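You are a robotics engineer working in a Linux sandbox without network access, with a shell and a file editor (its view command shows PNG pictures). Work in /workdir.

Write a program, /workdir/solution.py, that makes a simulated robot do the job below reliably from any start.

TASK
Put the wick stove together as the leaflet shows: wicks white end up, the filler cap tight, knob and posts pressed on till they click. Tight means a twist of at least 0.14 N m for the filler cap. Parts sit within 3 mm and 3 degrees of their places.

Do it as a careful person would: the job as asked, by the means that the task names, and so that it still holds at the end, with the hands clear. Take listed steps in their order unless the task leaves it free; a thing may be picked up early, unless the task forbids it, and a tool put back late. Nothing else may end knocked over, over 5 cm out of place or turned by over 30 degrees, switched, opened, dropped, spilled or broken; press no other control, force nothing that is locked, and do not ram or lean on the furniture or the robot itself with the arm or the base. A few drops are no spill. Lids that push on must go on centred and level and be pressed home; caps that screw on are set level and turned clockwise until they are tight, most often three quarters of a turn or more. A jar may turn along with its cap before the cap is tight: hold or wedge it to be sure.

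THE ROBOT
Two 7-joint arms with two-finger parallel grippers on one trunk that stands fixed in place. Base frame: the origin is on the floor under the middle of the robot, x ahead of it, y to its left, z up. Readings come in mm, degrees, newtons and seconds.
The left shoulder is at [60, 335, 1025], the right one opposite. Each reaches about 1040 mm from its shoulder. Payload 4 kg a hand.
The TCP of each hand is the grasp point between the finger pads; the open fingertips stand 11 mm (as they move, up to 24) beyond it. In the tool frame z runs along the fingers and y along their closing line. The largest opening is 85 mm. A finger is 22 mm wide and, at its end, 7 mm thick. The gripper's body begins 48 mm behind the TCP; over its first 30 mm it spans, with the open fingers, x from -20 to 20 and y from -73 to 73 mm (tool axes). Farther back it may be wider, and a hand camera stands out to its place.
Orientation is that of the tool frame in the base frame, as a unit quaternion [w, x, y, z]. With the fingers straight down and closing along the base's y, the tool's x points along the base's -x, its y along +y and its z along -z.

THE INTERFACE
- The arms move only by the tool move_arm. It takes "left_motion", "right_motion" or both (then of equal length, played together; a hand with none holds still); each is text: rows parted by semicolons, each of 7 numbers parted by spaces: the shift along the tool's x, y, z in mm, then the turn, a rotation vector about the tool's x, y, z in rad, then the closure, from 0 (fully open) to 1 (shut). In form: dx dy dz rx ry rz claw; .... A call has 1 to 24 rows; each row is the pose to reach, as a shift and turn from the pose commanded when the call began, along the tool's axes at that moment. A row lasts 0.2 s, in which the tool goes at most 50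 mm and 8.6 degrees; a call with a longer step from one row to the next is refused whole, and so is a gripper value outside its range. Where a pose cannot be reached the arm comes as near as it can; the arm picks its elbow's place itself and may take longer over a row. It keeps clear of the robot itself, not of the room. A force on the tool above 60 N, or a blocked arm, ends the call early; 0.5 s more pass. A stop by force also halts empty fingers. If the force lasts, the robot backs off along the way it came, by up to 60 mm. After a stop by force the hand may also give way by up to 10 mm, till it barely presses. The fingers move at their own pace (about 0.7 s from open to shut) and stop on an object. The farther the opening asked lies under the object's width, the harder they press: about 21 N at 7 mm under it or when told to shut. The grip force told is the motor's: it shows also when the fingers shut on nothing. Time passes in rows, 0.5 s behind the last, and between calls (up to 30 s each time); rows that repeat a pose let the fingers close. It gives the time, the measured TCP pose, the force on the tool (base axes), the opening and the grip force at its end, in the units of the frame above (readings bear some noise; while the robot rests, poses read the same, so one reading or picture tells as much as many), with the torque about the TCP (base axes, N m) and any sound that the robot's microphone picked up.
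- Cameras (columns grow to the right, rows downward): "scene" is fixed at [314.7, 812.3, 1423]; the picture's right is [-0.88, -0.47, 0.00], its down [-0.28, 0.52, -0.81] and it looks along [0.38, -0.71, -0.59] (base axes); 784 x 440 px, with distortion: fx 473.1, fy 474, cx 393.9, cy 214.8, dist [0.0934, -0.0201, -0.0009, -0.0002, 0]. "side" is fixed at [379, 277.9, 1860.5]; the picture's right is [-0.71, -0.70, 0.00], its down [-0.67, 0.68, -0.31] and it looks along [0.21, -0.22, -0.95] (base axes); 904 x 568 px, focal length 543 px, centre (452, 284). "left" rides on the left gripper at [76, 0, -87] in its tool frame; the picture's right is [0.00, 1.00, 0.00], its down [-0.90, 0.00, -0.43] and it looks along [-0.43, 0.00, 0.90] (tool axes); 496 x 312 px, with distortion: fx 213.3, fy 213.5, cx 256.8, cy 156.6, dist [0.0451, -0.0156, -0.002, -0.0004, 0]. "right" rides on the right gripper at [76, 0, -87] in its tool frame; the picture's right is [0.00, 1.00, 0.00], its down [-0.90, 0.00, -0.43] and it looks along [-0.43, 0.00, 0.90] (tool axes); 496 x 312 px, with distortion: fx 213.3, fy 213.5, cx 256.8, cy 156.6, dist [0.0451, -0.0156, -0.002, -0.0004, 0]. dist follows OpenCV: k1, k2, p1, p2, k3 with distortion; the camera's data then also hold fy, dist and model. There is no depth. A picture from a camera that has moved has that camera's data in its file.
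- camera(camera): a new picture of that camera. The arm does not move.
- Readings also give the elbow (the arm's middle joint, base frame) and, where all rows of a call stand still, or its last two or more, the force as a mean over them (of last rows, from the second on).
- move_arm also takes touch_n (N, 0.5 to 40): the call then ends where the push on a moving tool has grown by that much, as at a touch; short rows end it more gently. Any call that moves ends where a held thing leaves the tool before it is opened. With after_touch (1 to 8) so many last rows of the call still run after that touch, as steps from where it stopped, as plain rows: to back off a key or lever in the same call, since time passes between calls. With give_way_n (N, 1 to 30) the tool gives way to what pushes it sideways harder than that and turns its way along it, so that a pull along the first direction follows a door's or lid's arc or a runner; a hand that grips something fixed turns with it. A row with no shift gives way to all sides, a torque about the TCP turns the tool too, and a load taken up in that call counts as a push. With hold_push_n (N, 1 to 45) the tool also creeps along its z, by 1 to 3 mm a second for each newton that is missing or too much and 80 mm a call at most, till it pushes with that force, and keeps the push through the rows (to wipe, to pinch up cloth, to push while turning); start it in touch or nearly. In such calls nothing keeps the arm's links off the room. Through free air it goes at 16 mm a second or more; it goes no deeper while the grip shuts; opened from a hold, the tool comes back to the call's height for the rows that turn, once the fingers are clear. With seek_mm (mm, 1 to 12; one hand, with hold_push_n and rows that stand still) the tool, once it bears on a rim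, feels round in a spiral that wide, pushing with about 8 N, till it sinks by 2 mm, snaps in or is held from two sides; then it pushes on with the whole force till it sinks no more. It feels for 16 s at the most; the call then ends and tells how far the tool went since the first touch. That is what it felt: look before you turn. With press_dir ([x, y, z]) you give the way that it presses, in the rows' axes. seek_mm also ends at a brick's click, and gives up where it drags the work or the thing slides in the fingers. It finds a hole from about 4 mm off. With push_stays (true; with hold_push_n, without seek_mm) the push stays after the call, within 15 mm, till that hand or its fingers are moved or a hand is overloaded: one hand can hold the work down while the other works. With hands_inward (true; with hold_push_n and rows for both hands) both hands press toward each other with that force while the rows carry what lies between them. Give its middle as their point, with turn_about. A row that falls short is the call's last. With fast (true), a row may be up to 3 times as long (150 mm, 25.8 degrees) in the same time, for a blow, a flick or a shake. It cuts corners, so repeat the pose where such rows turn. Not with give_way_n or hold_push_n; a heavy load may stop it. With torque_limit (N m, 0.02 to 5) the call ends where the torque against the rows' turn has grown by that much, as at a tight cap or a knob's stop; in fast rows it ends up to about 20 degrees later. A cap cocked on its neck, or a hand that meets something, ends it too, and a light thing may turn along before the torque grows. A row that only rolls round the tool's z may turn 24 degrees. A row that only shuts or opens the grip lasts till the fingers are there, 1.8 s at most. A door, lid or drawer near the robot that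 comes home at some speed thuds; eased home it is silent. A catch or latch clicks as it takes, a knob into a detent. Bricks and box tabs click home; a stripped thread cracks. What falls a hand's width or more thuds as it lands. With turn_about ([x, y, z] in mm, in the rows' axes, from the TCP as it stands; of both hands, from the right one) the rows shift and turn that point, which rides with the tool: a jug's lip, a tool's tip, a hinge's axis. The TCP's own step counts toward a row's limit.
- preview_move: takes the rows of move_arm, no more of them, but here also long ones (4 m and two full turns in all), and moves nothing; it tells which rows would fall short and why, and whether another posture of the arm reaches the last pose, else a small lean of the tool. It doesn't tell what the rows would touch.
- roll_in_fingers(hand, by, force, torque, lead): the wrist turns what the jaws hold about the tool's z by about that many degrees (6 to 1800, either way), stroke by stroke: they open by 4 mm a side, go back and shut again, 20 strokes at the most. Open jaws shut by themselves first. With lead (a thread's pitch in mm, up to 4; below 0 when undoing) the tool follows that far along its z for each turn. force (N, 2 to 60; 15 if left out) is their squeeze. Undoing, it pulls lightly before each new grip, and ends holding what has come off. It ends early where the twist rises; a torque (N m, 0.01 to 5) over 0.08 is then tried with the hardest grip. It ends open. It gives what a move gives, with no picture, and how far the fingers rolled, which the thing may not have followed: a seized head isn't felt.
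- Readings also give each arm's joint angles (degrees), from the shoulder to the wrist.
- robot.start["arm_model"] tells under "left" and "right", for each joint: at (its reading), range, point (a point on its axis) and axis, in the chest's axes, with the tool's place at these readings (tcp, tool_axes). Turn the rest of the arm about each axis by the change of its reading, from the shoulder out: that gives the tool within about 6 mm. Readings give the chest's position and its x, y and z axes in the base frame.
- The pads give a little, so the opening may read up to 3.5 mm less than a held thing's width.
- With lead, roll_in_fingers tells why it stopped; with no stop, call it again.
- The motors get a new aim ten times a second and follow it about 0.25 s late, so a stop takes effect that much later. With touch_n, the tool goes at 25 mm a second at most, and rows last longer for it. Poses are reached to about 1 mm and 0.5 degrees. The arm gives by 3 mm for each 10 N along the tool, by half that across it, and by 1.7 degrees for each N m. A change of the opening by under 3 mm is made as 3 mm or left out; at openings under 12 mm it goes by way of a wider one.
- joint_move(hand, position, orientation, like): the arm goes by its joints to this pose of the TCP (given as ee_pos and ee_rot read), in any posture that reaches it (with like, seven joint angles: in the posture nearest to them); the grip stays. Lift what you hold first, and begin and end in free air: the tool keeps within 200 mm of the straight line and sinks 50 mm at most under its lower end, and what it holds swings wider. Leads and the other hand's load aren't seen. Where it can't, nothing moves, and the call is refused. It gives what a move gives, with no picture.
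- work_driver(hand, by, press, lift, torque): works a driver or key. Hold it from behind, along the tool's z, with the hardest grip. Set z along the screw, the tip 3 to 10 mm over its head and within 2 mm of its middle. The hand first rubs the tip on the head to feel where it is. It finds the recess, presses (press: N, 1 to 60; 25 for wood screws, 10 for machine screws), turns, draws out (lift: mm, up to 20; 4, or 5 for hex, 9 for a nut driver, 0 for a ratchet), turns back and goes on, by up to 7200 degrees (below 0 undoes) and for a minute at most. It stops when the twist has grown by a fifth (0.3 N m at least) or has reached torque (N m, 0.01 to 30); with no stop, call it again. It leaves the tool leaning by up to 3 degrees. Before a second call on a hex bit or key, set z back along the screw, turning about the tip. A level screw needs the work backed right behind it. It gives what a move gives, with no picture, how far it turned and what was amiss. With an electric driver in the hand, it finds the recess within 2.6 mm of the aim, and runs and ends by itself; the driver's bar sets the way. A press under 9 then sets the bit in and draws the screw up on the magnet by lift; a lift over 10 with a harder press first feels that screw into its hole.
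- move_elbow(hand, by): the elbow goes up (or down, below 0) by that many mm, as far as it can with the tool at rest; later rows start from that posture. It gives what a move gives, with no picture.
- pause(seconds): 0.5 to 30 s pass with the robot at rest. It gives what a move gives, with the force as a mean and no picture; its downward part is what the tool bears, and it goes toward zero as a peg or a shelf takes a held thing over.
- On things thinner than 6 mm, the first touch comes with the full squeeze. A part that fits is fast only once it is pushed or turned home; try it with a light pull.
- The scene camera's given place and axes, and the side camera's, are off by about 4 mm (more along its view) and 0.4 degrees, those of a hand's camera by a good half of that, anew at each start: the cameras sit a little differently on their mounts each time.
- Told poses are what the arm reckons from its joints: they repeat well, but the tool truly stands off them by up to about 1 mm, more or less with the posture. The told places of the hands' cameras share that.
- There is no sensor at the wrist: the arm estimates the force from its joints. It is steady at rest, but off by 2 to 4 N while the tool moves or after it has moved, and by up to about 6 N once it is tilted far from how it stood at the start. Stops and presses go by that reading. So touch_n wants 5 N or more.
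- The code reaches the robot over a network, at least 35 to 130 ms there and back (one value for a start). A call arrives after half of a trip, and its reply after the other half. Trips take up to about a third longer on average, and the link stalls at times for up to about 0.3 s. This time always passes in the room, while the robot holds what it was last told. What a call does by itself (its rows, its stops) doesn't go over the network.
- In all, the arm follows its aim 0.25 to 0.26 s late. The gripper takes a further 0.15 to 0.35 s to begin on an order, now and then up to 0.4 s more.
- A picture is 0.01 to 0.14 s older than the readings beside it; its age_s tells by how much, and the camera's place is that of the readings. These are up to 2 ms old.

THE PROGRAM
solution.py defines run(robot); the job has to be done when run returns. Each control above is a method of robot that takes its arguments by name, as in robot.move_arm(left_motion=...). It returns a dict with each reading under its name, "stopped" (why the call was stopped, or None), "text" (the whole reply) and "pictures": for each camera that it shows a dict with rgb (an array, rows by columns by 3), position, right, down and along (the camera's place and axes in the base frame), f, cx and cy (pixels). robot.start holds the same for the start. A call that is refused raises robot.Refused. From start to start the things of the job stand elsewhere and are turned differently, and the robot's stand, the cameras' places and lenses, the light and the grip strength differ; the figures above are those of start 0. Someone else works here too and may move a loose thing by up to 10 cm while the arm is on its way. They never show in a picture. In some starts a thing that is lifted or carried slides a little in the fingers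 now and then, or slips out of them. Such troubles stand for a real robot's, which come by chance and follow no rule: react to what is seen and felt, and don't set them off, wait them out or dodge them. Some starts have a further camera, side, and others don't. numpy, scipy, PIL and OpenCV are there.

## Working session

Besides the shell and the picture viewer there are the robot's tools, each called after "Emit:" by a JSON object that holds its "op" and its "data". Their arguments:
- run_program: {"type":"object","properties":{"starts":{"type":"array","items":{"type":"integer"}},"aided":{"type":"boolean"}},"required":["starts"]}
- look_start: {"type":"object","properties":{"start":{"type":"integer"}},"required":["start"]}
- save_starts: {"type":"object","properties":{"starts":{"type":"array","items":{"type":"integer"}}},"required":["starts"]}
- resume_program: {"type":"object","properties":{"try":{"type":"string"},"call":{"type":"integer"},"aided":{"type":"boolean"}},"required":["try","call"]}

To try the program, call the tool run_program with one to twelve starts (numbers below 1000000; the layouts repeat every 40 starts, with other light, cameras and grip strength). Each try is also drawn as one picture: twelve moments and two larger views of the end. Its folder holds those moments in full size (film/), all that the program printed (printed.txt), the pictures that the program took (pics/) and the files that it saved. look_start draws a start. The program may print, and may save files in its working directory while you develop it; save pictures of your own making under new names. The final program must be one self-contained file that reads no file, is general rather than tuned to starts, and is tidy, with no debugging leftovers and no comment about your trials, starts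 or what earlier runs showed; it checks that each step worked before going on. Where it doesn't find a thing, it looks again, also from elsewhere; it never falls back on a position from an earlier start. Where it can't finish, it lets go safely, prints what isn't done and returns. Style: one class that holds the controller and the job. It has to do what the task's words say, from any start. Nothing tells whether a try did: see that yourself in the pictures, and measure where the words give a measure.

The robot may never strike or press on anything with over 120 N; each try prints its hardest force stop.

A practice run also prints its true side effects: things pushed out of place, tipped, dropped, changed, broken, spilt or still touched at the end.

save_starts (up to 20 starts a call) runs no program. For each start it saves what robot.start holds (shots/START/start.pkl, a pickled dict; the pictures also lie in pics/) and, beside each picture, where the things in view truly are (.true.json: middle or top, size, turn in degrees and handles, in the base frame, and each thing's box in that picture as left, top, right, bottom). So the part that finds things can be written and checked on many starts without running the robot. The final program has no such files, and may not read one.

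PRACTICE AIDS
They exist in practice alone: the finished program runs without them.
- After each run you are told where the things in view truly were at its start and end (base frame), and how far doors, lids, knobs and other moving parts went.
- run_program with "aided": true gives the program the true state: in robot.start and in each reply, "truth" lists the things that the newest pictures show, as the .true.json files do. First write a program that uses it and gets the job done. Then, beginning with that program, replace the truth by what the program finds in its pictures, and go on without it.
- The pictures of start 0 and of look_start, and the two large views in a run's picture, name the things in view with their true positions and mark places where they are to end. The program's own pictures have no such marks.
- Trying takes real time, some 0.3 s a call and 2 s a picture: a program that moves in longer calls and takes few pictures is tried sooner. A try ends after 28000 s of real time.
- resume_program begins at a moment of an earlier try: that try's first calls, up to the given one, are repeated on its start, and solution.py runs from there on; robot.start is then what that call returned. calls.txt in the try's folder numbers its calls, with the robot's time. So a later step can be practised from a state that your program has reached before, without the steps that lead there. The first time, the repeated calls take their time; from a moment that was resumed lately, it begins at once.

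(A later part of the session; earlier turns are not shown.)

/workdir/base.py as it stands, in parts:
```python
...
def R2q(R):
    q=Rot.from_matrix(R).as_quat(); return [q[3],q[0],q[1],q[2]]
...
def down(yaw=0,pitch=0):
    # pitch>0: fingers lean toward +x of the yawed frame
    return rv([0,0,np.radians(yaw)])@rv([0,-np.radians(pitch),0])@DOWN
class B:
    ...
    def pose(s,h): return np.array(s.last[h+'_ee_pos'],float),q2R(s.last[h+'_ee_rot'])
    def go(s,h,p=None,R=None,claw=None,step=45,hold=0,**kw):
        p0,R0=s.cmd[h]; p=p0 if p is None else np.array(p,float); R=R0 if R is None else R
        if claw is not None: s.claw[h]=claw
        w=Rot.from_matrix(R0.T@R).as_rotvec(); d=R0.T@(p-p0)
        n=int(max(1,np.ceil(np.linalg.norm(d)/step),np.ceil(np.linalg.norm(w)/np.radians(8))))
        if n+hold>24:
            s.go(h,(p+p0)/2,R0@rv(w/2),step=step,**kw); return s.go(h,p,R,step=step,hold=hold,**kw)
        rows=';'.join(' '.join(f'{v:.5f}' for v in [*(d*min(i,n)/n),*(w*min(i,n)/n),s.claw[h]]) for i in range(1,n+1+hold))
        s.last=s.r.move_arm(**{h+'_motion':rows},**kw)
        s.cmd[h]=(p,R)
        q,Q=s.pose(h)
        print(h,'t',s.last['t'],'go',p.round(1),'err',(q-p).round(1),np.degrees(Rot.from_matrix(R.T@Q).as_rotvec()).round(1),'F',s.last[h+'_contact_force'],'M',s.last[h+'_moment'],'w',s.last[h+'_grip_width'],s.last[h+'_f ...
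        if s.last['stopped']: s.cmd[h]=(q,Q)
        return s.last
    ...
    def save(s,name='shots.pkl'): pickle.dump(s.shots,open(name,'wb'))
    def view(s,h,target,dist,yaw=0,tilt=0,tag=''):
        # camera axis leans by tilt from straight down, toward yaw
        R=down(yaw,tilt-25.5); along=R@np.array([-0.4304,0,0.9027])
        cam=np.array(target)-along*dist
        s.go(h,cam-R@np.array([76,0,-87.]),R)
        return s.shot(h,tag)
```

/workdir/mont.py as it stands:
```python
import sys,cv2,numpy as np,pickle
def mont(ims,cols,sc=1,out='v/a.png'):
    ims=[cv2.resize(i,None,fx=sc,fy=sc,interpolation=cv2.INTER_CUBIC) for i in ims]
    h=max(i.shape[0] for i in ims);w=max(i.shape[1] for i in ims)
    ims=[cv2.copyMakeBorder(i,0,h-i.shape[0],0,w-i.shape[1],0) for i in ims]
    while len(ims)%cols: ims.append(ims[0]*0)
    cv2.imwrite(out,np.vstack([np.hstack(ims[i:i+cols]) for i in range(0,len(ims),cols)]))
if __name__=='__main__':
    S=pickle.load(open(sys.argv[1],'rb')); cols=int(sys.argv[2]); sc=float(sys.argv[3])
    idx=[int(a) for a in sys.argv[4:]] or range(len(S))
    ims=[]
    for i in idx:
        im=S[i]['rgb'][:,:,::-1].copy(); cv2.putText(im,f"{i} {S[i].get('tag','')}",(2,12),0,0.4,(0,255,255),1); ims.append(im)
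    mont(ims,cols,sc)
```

View /workdir/v/a.png

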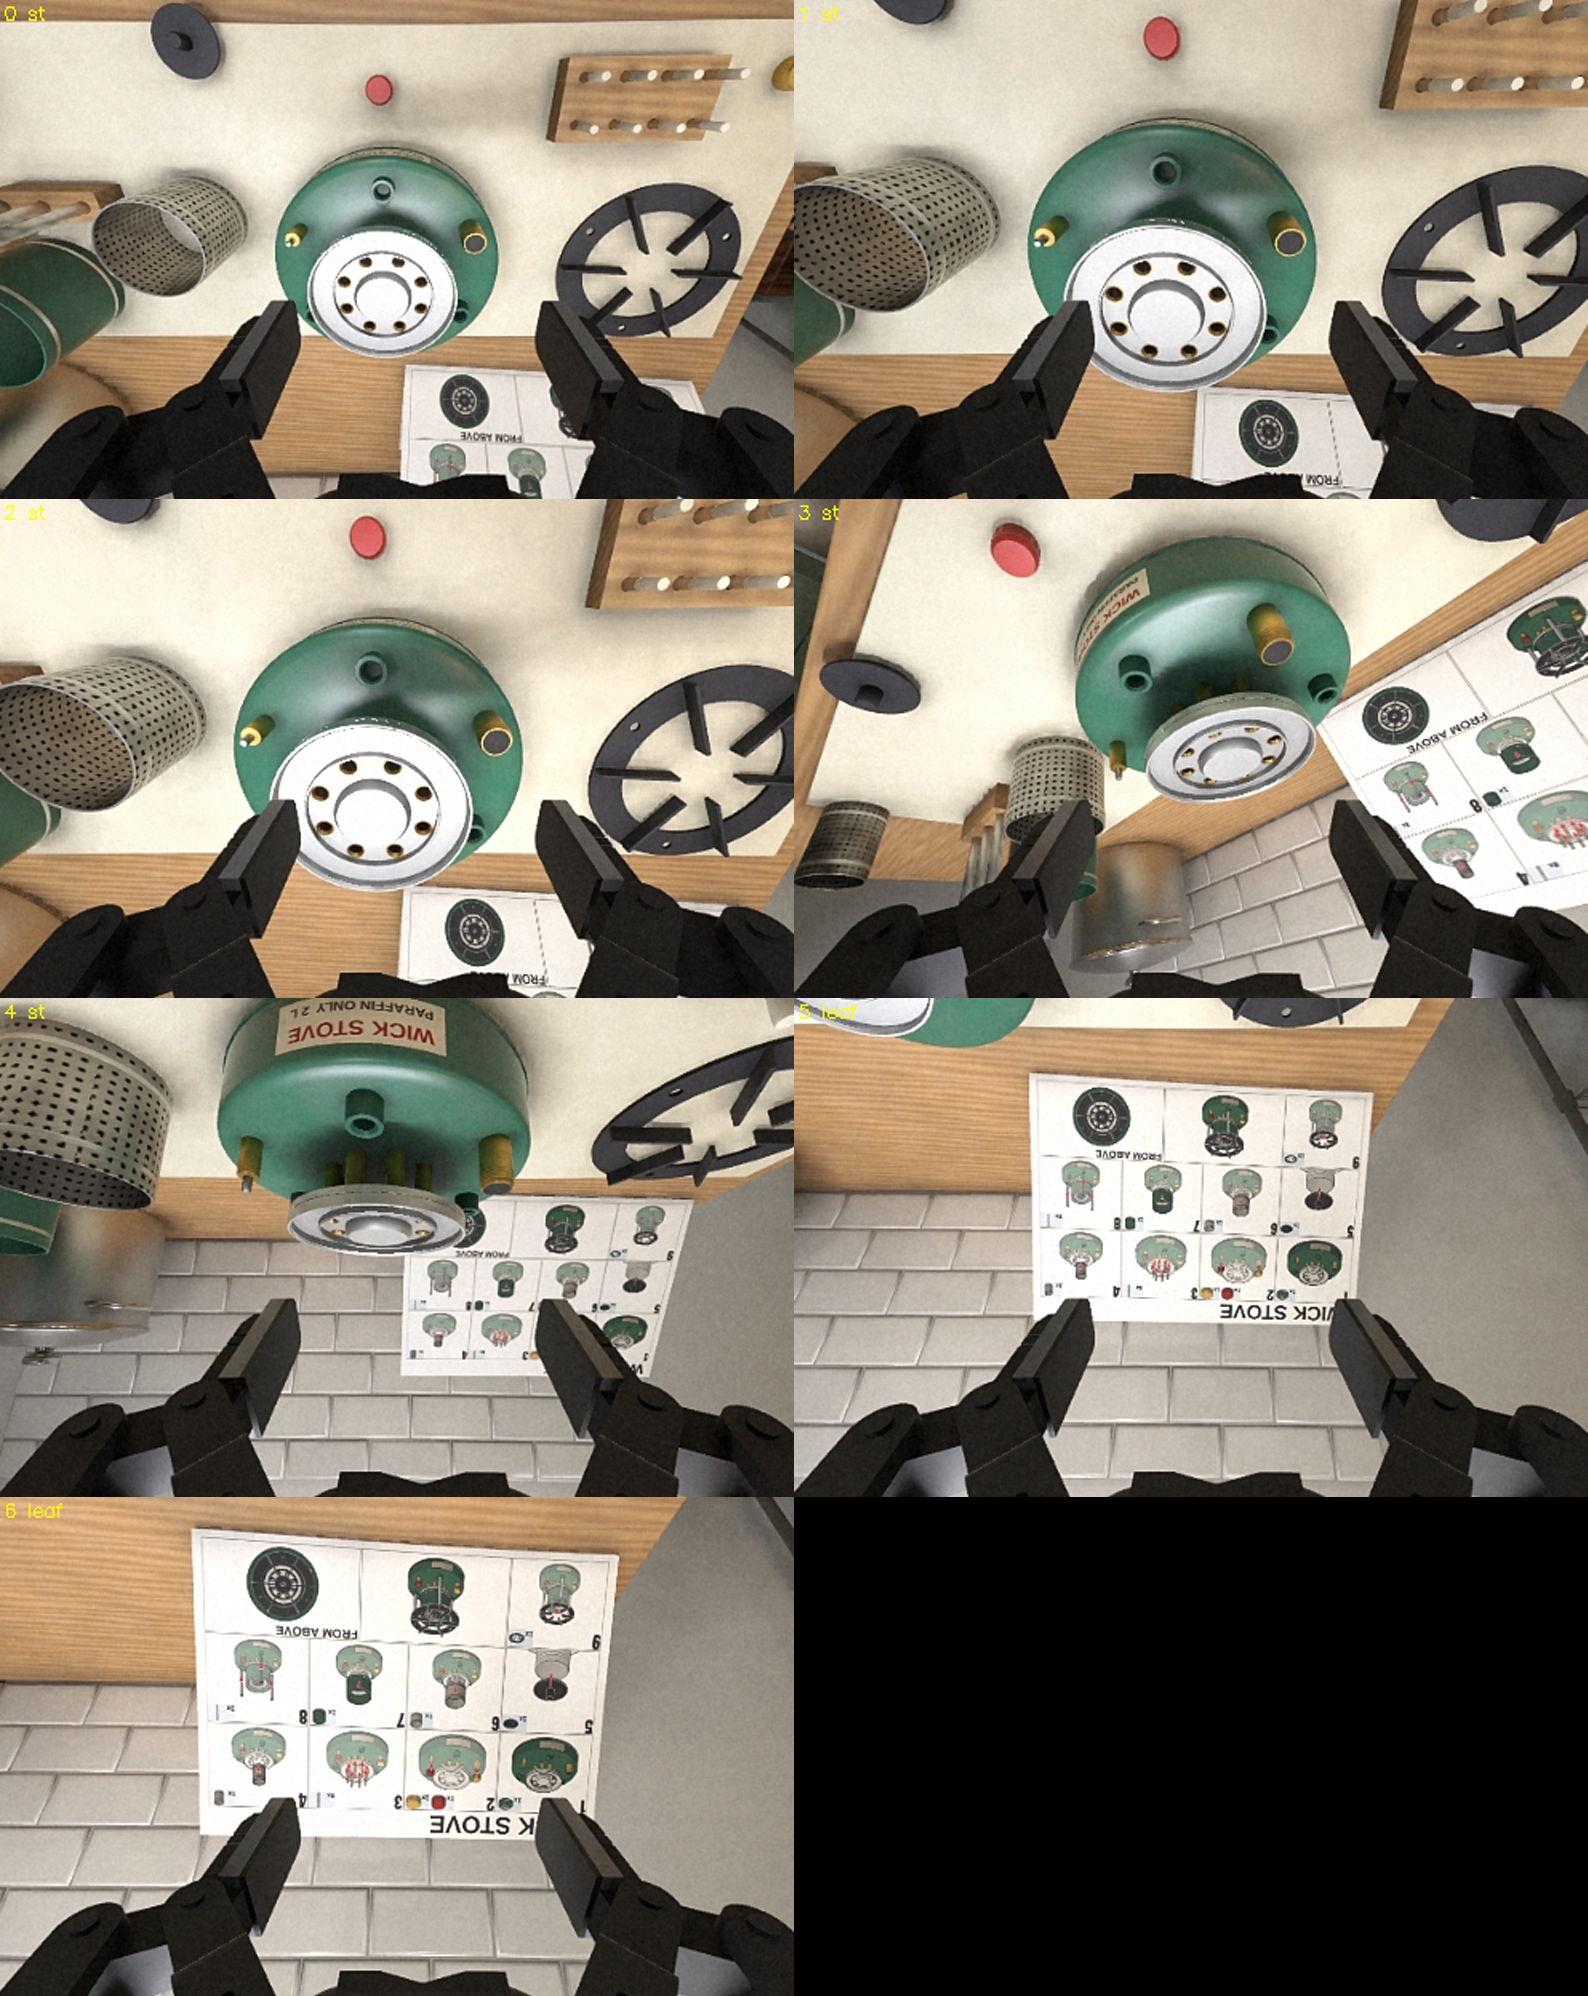

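```bash
cd /workdir; python3 -c "
import pickle,cv2,numpy as np
from mont import mont
ims=[]
for s in range(1,25):
    d=pickle.load(open(f'shots/{s}/start.pkl','rb'))
    im=d['pictures']['left']['rgb'][:,:,::-1].copy(); cv2.putText(im,str(s),(2,14),0,0.5,(0,255,255),1); ims.append(im)
    if s<8: print({k:v for k,v in d['pictures']['left'].items() if k in('f','cx','cy','fy','dist')},{k:v for k,v in d['pictures']['right'].items() if k in('f','cx','cy','fy','dist')})
mont(ims,4,0.8)
"
```

```text
{'f': 213.3, 'cx': 256.8, 'cy': 156.6, 'fy': 213.5, 'dist': array([ 0.0451, -0.0156, -0.002 , -0.0004,  0.    ])} {'f': 213.3, 'cx': 256.8, 'cy': 156.6, 'fy': 213.5, 'dist': array([ 0.0451, -0.0156, -0.002 , -0.0004,  0.    ])}
{'f': 213.3, 'cx': 256.8, 'cy': 156.6, 'fy': 213.5, 'dist': array([ 0.0451, -0.0156, -0.002 , -0.0004,  0.    ])} {'f': 213.3, 'cx': 256.8, 'cy': 156.6, 'fy': 213.5, 'dist': array([ 0.0451, -0.0156, -0.002 , -0.0004,  0.    ])}
{'f': 213.3, 'cx': 256.8, 'cy': 156.6, 'fy': 213.5, 'dist': array([ 0.0451, -0.0156, -0.002 , -0.0004,  0.    ])} {'f': 213.3, 'cx': 256.8, 'cy': 156.6, 'fy': 213.5, 'dist': array([ 0.0451, -0.0156, -0.002 , -0.0004,  0.    ])}
{'f': 213.3, 'cx': 256.8, 'cy': 156.6, 'fy': 213.5, 'dist': array([ 0.0451, -0.0156, -0.002 , -0.0004,  0.    ])} {'f': 213.3, 'cx': 256.8, 'cy': 156.6, 'fy': 213.5, 'dist': array([ 0.0451, -0.0156, -0.002 , -0.0004,  0.    ])}
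{'f': 213.3, 'cx': 256.8, 'cy': 156.6, 'fy': 213.5, 'dist': array([ 0.0451, -0.0156, -0.002 , -0.0004,  0.    ])} {'f': 213.3, 'cx': 256.8, 'cy': 156.6, 'fy': 213.5, 'dist': array([ 0.0451, -0.0156, -0.002 , -0.0004,  0.    ])}
{'f': 213.3, 'cx': 256.8, 'cy': 156.6, 'fy': 213.5, 'dist': array([ 0.0451, -0.0156, -0.002 , -0.0004,  0.    ])} {'f': 213.3, 'cx': 256.8, 'cy': 156.6, 'fy': 213.5, 'dist': array([ 0.0451, -0.0156, -0.002 , -0.0004,  0.    ])}
{'f': 213.3, 'cx': 256.8, 'cy': 156.6, 'fy': 213.5, 'dist': array([ 0.0451, -0.0156, -0.002 , -0.0004,  0.    ])} {'f': 213.3, 'cx': 256.8, 'cy': 156.6, 'fy': 213.5, 'dist': array([ 0.0451, -0.0156, -0.002 , -0.0004,  0.    ])}
```

View /workdir/v/a.png

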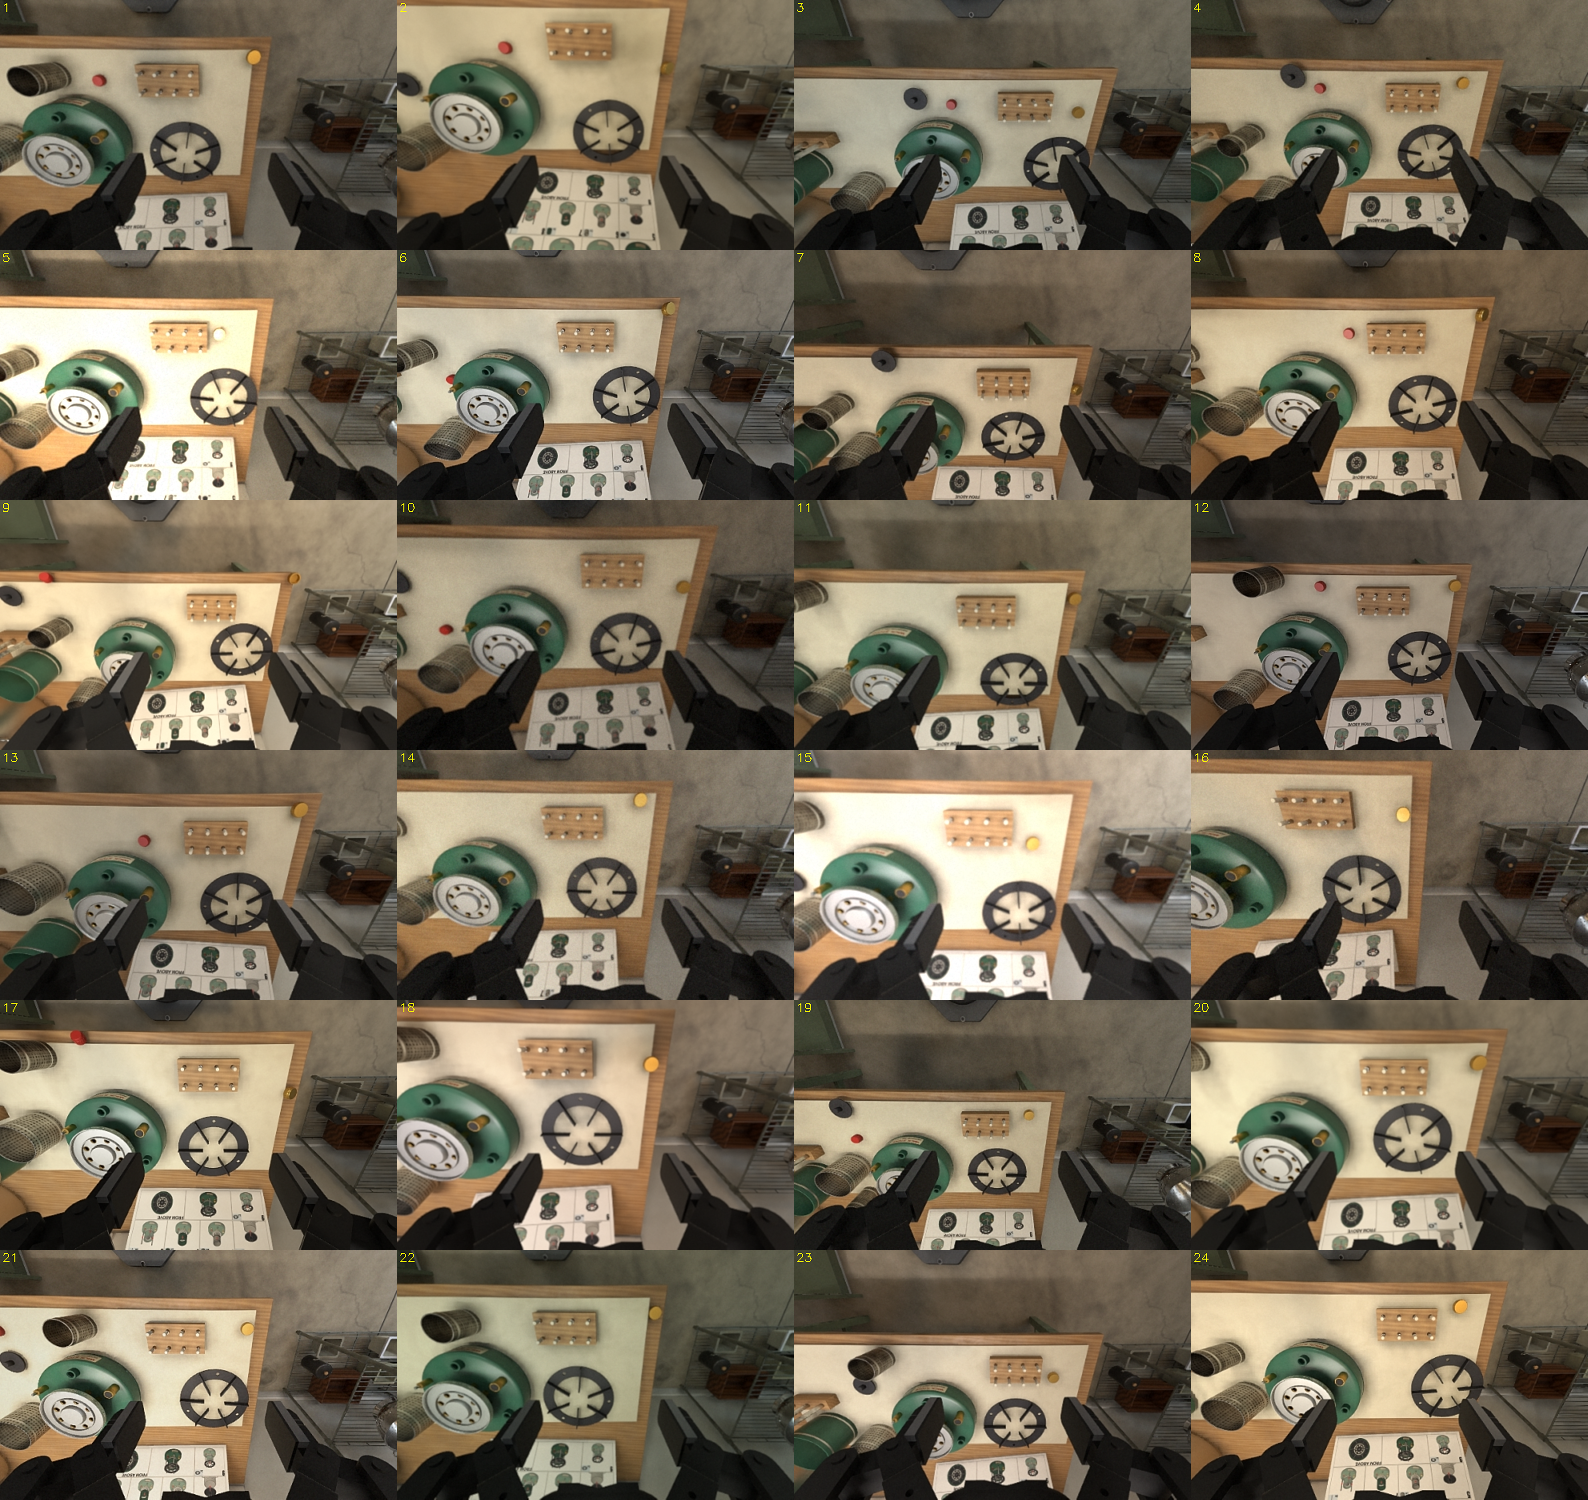

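```bash
cd /workdir; python3 - <<'E'
s=open('base.py').read()
s=s.replace("if s.last['stopped']: s.cmd[h]=(q,Q)","if s.last['stopped'] or np.linalg.norm(q-p)>2: s.cmd[h]=(q,Q); print('   SHORT',s.last['text'][-300:])")
s=s.replace("""    def view(s,h,target,dist,yaw=0,tilt=0,tag=''):""","""    def jm(s,h,p,R,**k):
        try: s.last=s.r.joint_move(hand=h,position=list(map(float,p)),orientation=list(map(float,R2q(R))),**k)
        except s.r.Refused as e: print('REFUSED',e); return
        s.cmd[h]=(np.array(p,float),R); q,Q=s.pose(h)
        print(h,'t',s.last['t'],'jm',np.round(p,1),'err',(q-p).round(1),np.degrees(Rot.from_matrix(R.T@Q).as_rotvec()).round(1),'J',s.last[h+'_joint angles'],s.last['stopped'])
    def view(s,h,target,dist,yaw=0,tilt=0,tag=''):""")
open('base.py','w').write(s)
E
cat base.py > solution.py; cat >> solution.py <<'E'
def run(robot):
    b=B(robot)
    O=np.array([524,0,0.])
    b.go('right',[350,-350,1100])
    r=robot.preview_move(left_motion='0 0 0 0 0 3.0 0; -500 0 0 0 0 3.0 0'); print(r)
    r=robot.preview_move(left_motion='0 0 0 0 0 -3.0 0'); print(r)
    r=robot.preview_move(left_motion='0 0 0 0 0 -3.0 0;0 0 0 0 0 -5.0 0'); print(r)
    b.go('left',[450,100,1050])
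    b.view('left',O+[0,0,845],160,0,10,'st')
    b.view('left',O+[0,0,845],150,0,25,'st')
    b.view('left',O+[0,0,870],190,0,55,'st')
    b.view('left',O+[-60,0,850],170,0,75,'st')
    b.go('left',[450,100,1050],down(0))
    b.view('left',O+[-10,-90,840],150,0,10,'spindle')
    b.view('left',O+[-10,-90,850],150,0,55,'spindle')
    b.go('left',[450,100,1050],down(0))
    b.view('left',O+[-10,90,840],150,0,10,'neck')
    b.view('left',O+[-10,90,850],150,0,55,'neck')
    b.go('left',[400,200,1000],down(0))
    b.view('left',O+[-120,216,790],170,0,10,'wicks')
    b.view('left',O+[-120,216,790],170,0,60,'wicks')
    b.go('left',[400,200,1000],down(0))
    b.view('left',[615,261,750],200,0,10,'pan')
    b.view('left',[615,261,780],200,0,55,'pan')
    b.go('left',[400,300,1000],down(0))
    b.view('left',[443,391,750],150,0,10,'cap')
    b.view('left',[443,391,760],160,0,60,'cap')
    b.go('left',[500,200,1080],down(0))
    b.view('left',[790,140,850],160,0,55,'leaf')
    b.view('left',[790,260,850],160,0,55,'leaf')
    b.go('left',[400,350,1080],down(0))
    b.view('right',[450,-434,827],160,0,5,'inner')
    b.go('right',[350,-350,1100],down(0))
    b.view('right',[450,-434,800],190,0,60,'inner')
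    b.view('right',[504,-330,900],200,0,70,'posts')
    b.go('right',[350,-350,1100],down(0))
    b.view('right',[504,-330,900],160,0,10,'posts')
    b.go('right',[350,-300,1100],down(0))
    b.view('right',[431,-292,760],190,0,55,'spreader')
    b.go('right',[350,-300,1100],down(0))
    b.view('right',[595,-422,847],200,0,10,'shield')
    b.view('right',[657,-214,832],220,0,25,'outer')
    b.view('right',[558,-224,759],170,0,25,'knob')
    b.go('right',[450,-220,1100],down(0))
    b.save()
E
```

```text
(no output)
```

Emit:
{"op": "run_program", "data": {"starts": [10]}}

```text
start 10: the program ran to its end; ended at 83 s after 65 calls; force stops 0; side effects: none; picture: runs/005_start10/film.png
truly, at the start (base frame, mm): stove wick middle [384.0, 270.0, 774.0], turned -90.0 degrees; stove wick middle [384.0, 234.0, 774.0], turned -90.0 degrees; stove wick middle [384.0, 198.0, 774.0], turned -90.0 degrees; stove wick middle [384.0, 162.0, 774.0], turned -90.0 degrees; stove wick middle [424.0, 270.0, 774.0], turned -90.0 degrees; stove wick middle [424.0, 234.0, 774.0], turned -90.0 degrees; stove wick middle [424.0, 198.0, 774.0], turned -90.0 degrees; stove wick middle [424.0, 162.0, 774.0], turned -90.0 degrees; inner chimney middle [450.0, -434.0, 784.0], turned 175.0 degrees; outer chimney middle [657.0, -214.0, 787.0], turned -1.0 degrees; heat shield middle [595.0, -422.0, 794.0], turned 98.0 degrees; flame spreader middle [431.0, -292.0, 755.0], turned -54.0 degrees; pan support middle [615.0, 261.0, 752.0], turned -16.0 degrees; filler cap middle [443.0, 391.0, 750.0], turned 43.0 degrees; wick knob middle [558.0, -224.0, 750.0], turned -92.0 degrees; support post middle [504.0, -330.0, 824.0], turned -90.0 degrees
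truly, at the end (base frame, mm): stove wick middle [384.0, 234.0, 774.0], turned -90.0 degrees; stove wick middle [384.0, 198.0, 774.0], turned -90.0 degrees; stove wick middle [384.0, 162.0, 774.0], turned -90.0 degrees; stove wick middle [424.0, 270.0, 774.0], turned -90.0 degrees; stove wick middle [424.0, 234.0, 774.0], turned -90.0 degrees; stove wick middle [424.0, 198.0, 774.0], turned -90.0 degrees; stove wick middle [424.0, 162.0, 774.0], turned -90.0 degrees; inner chimney middle [450.0, -434.0, 784.0], turned 175.0 degrees; outer chimney middle [657.0, -214.0, 787.0], turned -1.0 degrees; heat shield middle [595.0, -422.0, 794.0], turned 98.0 degrees; flame spreader middle [431.0, -292.0, 755.0], turned -54.0 degrees; pan support middle [615.0, 261.0, 752.0], turned -16.0 degrees; filler cap middle [443.0, 391.0, 750.0], turned 43.0 degrees; wick knob middle [558.0, -224.0, 750.0], turned -92.0 degrees; support post middle [504.0, -330.0, 824.0], turned -90.0 degrees; support post middle [504.0, -370.0, 824.0], turned -90.0 degrees
nd (1 is at the shoulder); short by 31.0 mm and 4.0 degrees)
right joints allow a turn about the tool's z of: [280.0, -110.0]
chest position: [-0.0, 0.0, 1025.1]
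chest axes: [[1.0, 0.0, 0.0], [0.0, 1.0, 0.0], [0.0, 0.0, 1.0]]
right t 62.9 go [ 350. -350. 1100.] err [-2.3  1.4 -0.6] [-0.2 -0.5 -0.2] F [1.0, -1.2, 1.3] M [0.24, 0.17, 0.0] w 85.2 0.0 J [-78.0, 29.3, -110.2, 98.6, 27.4, 91.6, 146.5] None []
   SHORT 2
right_finger_force: 0.0
right_joint angles: [-78.0, 29.3, -110.2, 98.6, 27.4, 91.6, 146.5]
right_elbow: [87.9, -529.0, 1394.9]
right joints allow a turn about the tool's z of: [360.0, -60.0]
chest position: [-0.0, -0.1, 1025.1]
chest axes: [[1.0, 0.0, 0.0], [0.0, 1.0, 0.0001], [0.0, -0.0001, 1.0]]
right t 65.5 go [ 526.2 -330.   953.4] err [ 0.1 -1.8 -0.6] [0.5 0.1 0.1] F [0.1, -0.5, 0.4] M [0.12, 0.05, 0.11] w 85.2 0.0 J [-29.4, 54.0, -68.3, 71.5, 40.9, 97.8, 146.9] None []
right t 67.5 go [ 350. -300. 1100.] err [ 0.2 -1.7  0. ] [ 0.3 -0.1  0. ] F [-0.6, -1.4, 0.6] M [0.24, -0.21, 0.0] w 85.2 0.1 J [-70.3, 25.3, -106.6, 97.9, 24.4, 89.9, 142.0] None []
right t 70.2 go [ 384.4 -292.   830.7] err [-5.6 -3.7 44.4] [ 0.2  5.3 -0.1] F [-3.2, -1.7, 0.0] M [0.32, -0.37, 0.09] w 85.2 0.0 J [-47.6, 24.9, -74.0, 144.8, 86.7, 32.1, 81.3] None []
   SHORT proached as far as the arm can: row 6 (row 6: joint 4 at its end (1 is at the shoulder); short by 6.0 mm and 1.0 degrees)
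right joints allow a turn about the tool's z of: [260.0, -90.0]
chest position: [-0.0, -0.1, 1025.1]
chest axes: [[1.0, 0.0, -0.0001], [0.0, 1.0, 0.0001], [0.0001, -0.0001, 1.0]]
right t 73.3 go [ 350. -300. 1100.] err [ 0.1  0.  -1. ] [-0.1 -0.2 -0.1] F [0.3, 0.7, -0.3] M [0.04, 0.12, 0.02] w 85.2 0.0 J [-65.4, 31.5, -110.5, 98.2, 29.5, 93.2, 133.8] None []
right t 75.7 go [ 610.3 -422.   939.8] err [ 0.2  1.4 -0.2] [ 0.4 -0.1  0.2] F [-0.4, -0.3, 0.3] M [0.11, -0.14, 0.03] w 85.2 0.1 J [-26.9, 64.5, -69.5, 46.5, 53.9, 108.7, 163.1] None []
right t 78.2 go [ 639.3 -214.   943.8] err [-0.2 -0.2 -0.3] [ 0.  -0.2 -0.3] F [-0.4, -0.7, 0.2] M [0.11, -0.08, -0.08] w 85.2 0.2 J [-13.8, 59.9, -72.1, 59.8, 55.3, 91.5, 138.7] None []
right t 80.5 go [ 561.4 -224.   825.4] err [ 0.8  0.3 -0.5] [ 0.  -0.2 -0.3] F [1.5, -0.9, 1.4] M [0.15, 0.24, 0.1] w 85.2 0.1 J [-22.0, 62.9, -69.7, 88.2, 60.7, 73.1, 123.6] None []
right t 82.6 go [ 450. -220. 1100.] err [-0.6  0.9  0.3] [ 0.  -0.3  0.1] F [-1.7, -0.3, 1.3] M [0.17, -0.26, -0.07] w 85.2 0.1 J [-31.8, 37.0, -90.4, 80.8, 37.6, 97.4, 126.9] None []
```

```bash
cd /workdir; grep -v -E "^(right_|left_|chest|right joints|left joints)" runs/005_start10/printed.txt | cut -c1-420 | head -50; python3 mont.py runs/005_start10/shots.pkl 3 1.33 0 1 2 3 4 5 6 7 8 9 10 11
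```

```text
right t 3.2 go [ 350. -350. 1100.] err [-0.2 -0.2 -0.3] [0. 0. 0.] F [0.6, -0.9, 1.5] M [0.27, 0.13, 0.09] w 85.2 0.1 J [-77.0, 29.7, -109.7, 98.2, 28.0, 92.2, 145.9] None []
{'stopped': None, 'text': 'left hand would fall short: row 1, 2 (row 1: joint 6, 7 at its end (1 is at the shoulder); short by 2.0 mm and 92.0 degrees; no clear posture reaches the last pose from here)', 'left hand would fall short': 'row 1, 2 (row 1: joint 6, 7 at its end (1 is at the shoulder); short by 2.0 mm and 92.0 degrees; no clear posture reaches the last pose from here)', 'pictures': {}}
{'stopped': None, 'text': 'every row is in reach', 'every row is in reach': '', 'pictures': {}}
{'stopped': None, 'text': 'every row is in reach', 'every row is in reach': '', 'pictures': {}}
left t 4.9 go [ 450.  100. 1050.] err [-0.7 -0.6 -0.2] [-0.1  0.1  0. ] F [-1.2, -1.0, 0.5] M [0.19, -0.07, -0.12] w 85.2 0.0 J [9.4, 23.2, -32.1, 80.3, 12.4, 80.0, 138.4] None []
left t 6.6 go [546.2   0.  898.4] err [-0.5 -0.4  0.3] [-0.2  0.1 -0.1] F [-2.1, -1.2, 0.3] M [0.19, -0.24, -0.17] w 85.2 0.2 J [21.1, 59.1, -28.6, 44.3, 14.6, 92.9, 139.6] None []
left t 7.7 go [535.9   0.  893.3] err [-0.1  0.1 -0. ] [-0.1 -0.2 -0.1] F [-0.9, -1.1, 0.6] M [0.16, -0.15, 0.11] w 85.2 0.0 J [20.0, 47.8, -30.3, 68.5, 23.2, 70.0, 129.9] None []
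left t 9.3 go [477.4   0.  940.7] err [-0.5  0.7  0.7] [-0.1  0.1 -0.2] F [-0.6, -2.4, 0.3] M [0.18, -0.15, 0.11] w 85.2 0.0 J [41.8, 25.7, -12.9, 103.3, 45.5, 41.9, 95.2] None []
left t 11.1 go [415.3   0.  895.3] err [-0.9 -0.1  0.3] [-0.1  0.1 -0.2] F [-1.1, -0.5, 1.5] M [0.04, -0.01, 0.27] w 85.2 0.1 J [88.4, 33.1, 25.1, 124.4, 82.8, 32.3, 35.0] None []
left t 14.1 go [ 450.  100. 1050.] err [-0.5  0.   0.3] [0.3 0.1 0.1] F [-1.5, -1.1, -1.4] M [0.16, -0.12, -0.18] w 85.2 0.0 J [13.7, 21.9, -24.6, 80.6, 8.7, 79.3, 141.8] None []
left t 16.2 go [538.  -90.  883.6] err [-0.4  0.2 -0.7] [0.1 0.1 0. ] F [-2.2, -0.7, -0.8] M [0.09, -0.2, -0.08] w 85.2 0.2 J [32.6, 68.0, -22.5, 24.9, 10.2, 100.3, 137.3] None []
left t 18.4 go [500.1 -90.  897.8] err [-0.6  0.4 -0.4] [0.4 0.1 0. ] F [0.6, -0.4, 0.0] M [0.02, 0.09, 0.03] w 85.2 0.1 J [53.6, 37.9, -2.9, 89.4, 40.0, 42.1, 96.6] None []
left t 20.3 go [ 450.  100. 1050.] err [-0.2 -0.1  0.3] [ 0.1 -0.3  0.1] F [-1.1, -0.2, -1.3] M [0.06, -0.18, -0.03] w 85.2 0.0 J [18.1, 21.0, -18.2, 80.9, 6.6, 78.8, 143.8] None []
left t 22.1 go [538.   90.  883.6] err [-0.2  0.  -0.9] [-0.1  0.1  0.1] F [-2.0, -0.7, 0.8] M [0.14, -0.28, -0.16] w 85.2 0.1 J [16.1, 50.5, -15.6, 62.5, 5.0, 82.2, 151.2] None []
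left t 24.1 go [500.1  90.  897.8] err [-0.8  0.7  0.4] [ 0.2  0.1 -0.2] F [-1.1, -0.5, 0.4] M [-0.16, -0.27, 0.01] w 85.2 0.0 J [52.1, 24.3, 16.8, 116.5, 33.8, 19.5, 111.6] None []
left t 25.9 go [ 400.  200. 1000.] err [-0.4  0.   0.3] [ 0.5 -0.2  0. ] F [-1.9, -0.2, -0.6] M [-0.22, -0.3, -0.05] w 85.2 0.0 J [12.4, 10.6, -9.6, 103.8, 1.6, 65.3, 157.5] None []
left t 27.3 go [424.5 216.  853.3] err [-0.6  0.2 -0.5] [0.2 0.1 0.1] F [-0.3, -0.3, -0.8] M [0.05, -0.04, -0.08] w 85.2 0.0 J [7.7, 35.0, -9.5, 100.0, 1.1, 60.3, 163.3] None []
left t 29.7 go [368.7 216.  846.4] err [11.9 -0.9  1.7] [ 0.  10.4  0. ] F [-1.0, 0.1, -1.0] M [-0.17, -0.18, 0.02] w 85.2 0.1 J [60.6, 18.9, 38.0, 144.9, 31.4, -2.2, 122.1] None []
   SHORT dth: 85.2
left t 31.9 go [ 400.  200. 1000.] err [-0.2  0.5  0. ] [ 0.   0.1 -0.1] F [-2.0, -2.7, -0.3] M [0.33, -0.21, -0.12] w 85.2 0.1 J [24.7, 10.5, 4.8, 103.8, -1.0, 65.9, 160.4] None []
left t 34.0 go [630.3 261.  842.8] err [-0.1  0.8 -0.3] [0.1 0.  0.1] F [-2.5, -2.0, -1.2] M [0.36, -0.31, -0.18] w 85.2 0.1 J [2.7, 59.1, -8.5, 50.2, 5.1, 86.4, 171.0] None []
left t 36.4 go [560.2 261.  856.4] err [-0.3  0.7 -0. ] [ 0.  -0.2  0. ] F [-1.1, 1.0, -0.4] M [-0.08, -0.24, -0.1] w 85.2 0.1 J [18.3, 27.7, 9.9, 122.4, 32.2, 1.2, 137.3] None []
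left t 38.4 go [ 400.  300. 1000.] err [0.2 0.7 0.7] [ 0.2 -0.6 -0.1] F [-0.9, -1.0, 0.1] M [0.15, -0.05, -0.06] w 85.2 0.0 J [-18.7, 8.8, -26.7, 106.8, 4.3, 64.7, 170.4] None []
left t 40.2 go [467.  391.  793.6] err [-0.2  0.2  0.2] [0.2 0.2 0.1] F [-2.7, -1.8, -1.4] M [0.24, -0.24, -0.31] w 85.2 0.2 J [-25.5, 47.8, -29.7, 95.1, 25.1, 60.5, 165.4] None []
left t 43.3 go [416.4 391.  811.4] err [ 8.1  0.7 -2.7] [0.  8.2 0. ] F [-0.1, -0.6, 0.0] M [0.0, -0.05, 0.06] w 85.2 0.0 J [-12.2, 27.5, 4.1, 145.1, 26.2, -19.9, 168.6] None []
   SHORT idth: 85.2
left t 46.2 go [ 500.  200. 1080.] err [ 0.2  0.  -0.4] [ 0.   0.2 -0.1] F [-1.7, -0.4, 0.3] M [0.03, -0.21, 0.05] w 85.2 0.0 J [-8.1, 25.1, -39.6, 74.0, 15.6, 86.5, 150.1] None []
left t 48.5 go [767.9 140.  903.5] err [ 0.2 -0.3 -0.8] [-0.1  0.4  0.1] F [-1.2, -1.3, 0.7] M [0.12, -0.17, 0.13] w 85.2 0.0 J [6.9, 49.6, -24.6, 68.6, 42.5, 42.9, 134.7] None []
left t 49.9 go [767.9 260.  903.5] err [-0.2 -0.5 -0.4] [0.2 0.3 0.2] F [-1.5, -0.6, 0.0] M [-0.02, -0.3, 0.08] w 85.2 0.1 J [-7.8, 46.9, -28.4, 75.9, 41.4, 37.1, 144.6] None []
left t 52.7 go [ 400.  350. 1080.] err [ 0.  -0.2  0.4] [ 0.  -0.1 -0.2] F [-2.0, -0.7, -0.4] M [0.03, -0.38, -0.02] w 85.2 0.0 J [-50.6, 8.6, -54.0, 94.6, 7.0, 80.2, 175.6] None []
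right t 54.5 go [ 476.8 -434.   878.3] err [-0.9  1.1 -0.4] [-0.1  0.2 -0.2] F [0.1, 1.9, 0.3] M [-0.19, -0.09, 0.06] w 85.2 0.0 J [-42.9, 60.0, -68.0, 81.7, 46.2, 93.9, 152.7] None []
right t 56.7 go [ 350. -350. 1100.] err [-0.5  0.6 -0.9] [-0.1  0.1  0. ] F [1.1, -1.9, 1.6] M [0.3, 0.22, -0.01] w 85.2 0.2 J [-77.5, 28.7, -108.7, 98.1, 27.0, 91.7, 147.2] None []
right t 59.5 go [ 397.4 -434.   866.4] err [-3.3  6.9 20.1] [-0.1  3.3  0.1] F [0.3, -0.5, 0.7] M [0.14, 0.17, -0.04] w 85.2 0.0 J [-87.8, 39.4, -85.9, 144.8, 98.7, 31.6, 104.8] None []
   SHORT  of reach, approached as far as the arm can: row 6 (row 6: joint 4 at its end (1 is at the shoulder); short by 21.0 mm and 3.0 degrees)
right t 60.4 go [ 431.2 -330.   959.7] err [-33.  -90.  -65.7] [-0.1 12.6  0.3] F [-1.4, -0.5, 1.3] M [0.22, -0.05, -0.01] w 85.2 0.1 J [-87.5, 37.0, -86.3, 144.6, 98.3, 29.9, 103.4] None []
   SHORT  of reach, approached as far as the arm can: row 1 (row 1: joint 4 at its end (1 is at the shoulder); short by 31.0 mm and 4.0 degrees)
right t 62.9 go [ 350. -350. 1100.] err [-2.3  1.4 -0.6] [-0.2 -0.5 -0.2] F [1.0, -1.2, 1.3] M [0.24, 0.17, 0.0] w 85.2 0.0 J [-78.0, 29.3, -110.2, 98.6, 27.4, 91.6, 146.5] None []
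   SHORT 2
right t 65.5 go [ 526.2 -330.   953.4] err [ 0.1 -1.8 -0.6] [0.5 0.1 0.1] F [0.1, -0.5, 0.4] M [0.12, 0.05, 0.11] w 85.2 0.0 J [-29.4, 54.0, -68.3, 71.5, 40.9, 97.8, 146.9] None []
right t 67.5 go [ 350. -300. 1100.] err [ 0.2 -1.7  0. ] [ 0.3 -0.1  0. ] F [-0.6, -1.4, 0.6] M [0.24, -0.21, 0.0] w 85.2 0.1 J [-70.3, 25.3, -106.6, 97.9, 24.4, 89.9, 142.0] None []
right t 70.2 go [ 384.4 -292.   830.7] err [-5.6 -3.7 44.4] [ 0.2  5.3 -0.1] F [-3.2, -1.7, 0.0] M [0.32, -0.37, 0.09] w 85.2 0.0 J [-47.6, 24.9, -74.0, 144.8, 86.7, 32.1, 81.3] None []
   SHORT proached as far as the arm can: row 6 (row 6: joint 4 at its end (1 is at the shoulder); short by 6.0 mm and 1.0 degrees)
right t 73.3 go [ 350. -300. 1100.] err [ 0.1  0.  -1. ] [-0.1 -0.2 -0.1] F [0.3, 0.7, -0.3] M [0.04, 0.12, 0.02] w 85.2 0.0 J [-65.4, 31.5, -110.5, 98.2, 29.5, 93.2, 133.8] None []
right t 75.7 go [ 610.3 -422.   939.8] err [ 0.2  1.4 -0.2] [ 0.4 -0.1  0.2] F [-0.4, -0.3, 0.3] M [0.11, -0.14, 0.03] w 85.2 0.1 J [-26.9, 64.5, -69.5, 46.5, 53.9, 108.7, 163.1] None []
right t 78.2 go [ 639.3 -214.   943.8] err [-0.2 -0.2 -0.3] [ 0.  -0.2 -0.3] F [-0.4, -0.7, 0.2] M [0.11, -0.08, -0.08] w 85.2 0.2 J [-13.8, 59.9, -72.1, 59.8, 55.3, 91.5, 138.7] None []
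right t 80.5 go [ 561.4 -224.   825.4] err [ 0.8  0.3 -0.5] [ 0.  -0.2 -0.3] F [1.5, -0.9, 1.4] M [0.15, 0.24, 0.1] w 85.2 0.1 J [-22.0, 62.9, -69.7, 88.2, 60.7, 73.1, 123.6] None []
right t 82.6 go [ 450. -220. 1100.] err [-0.6  0.9  0.3] [ 0.  -0.3  0.1] F [-1.7, -0.3, 1.3] M [0.17, -0.26, -0.07] w 85.2 0.1 J [-31.8, 37.0, -90.4, 80.8, 37.6, 97.4, 126.9] None []
```

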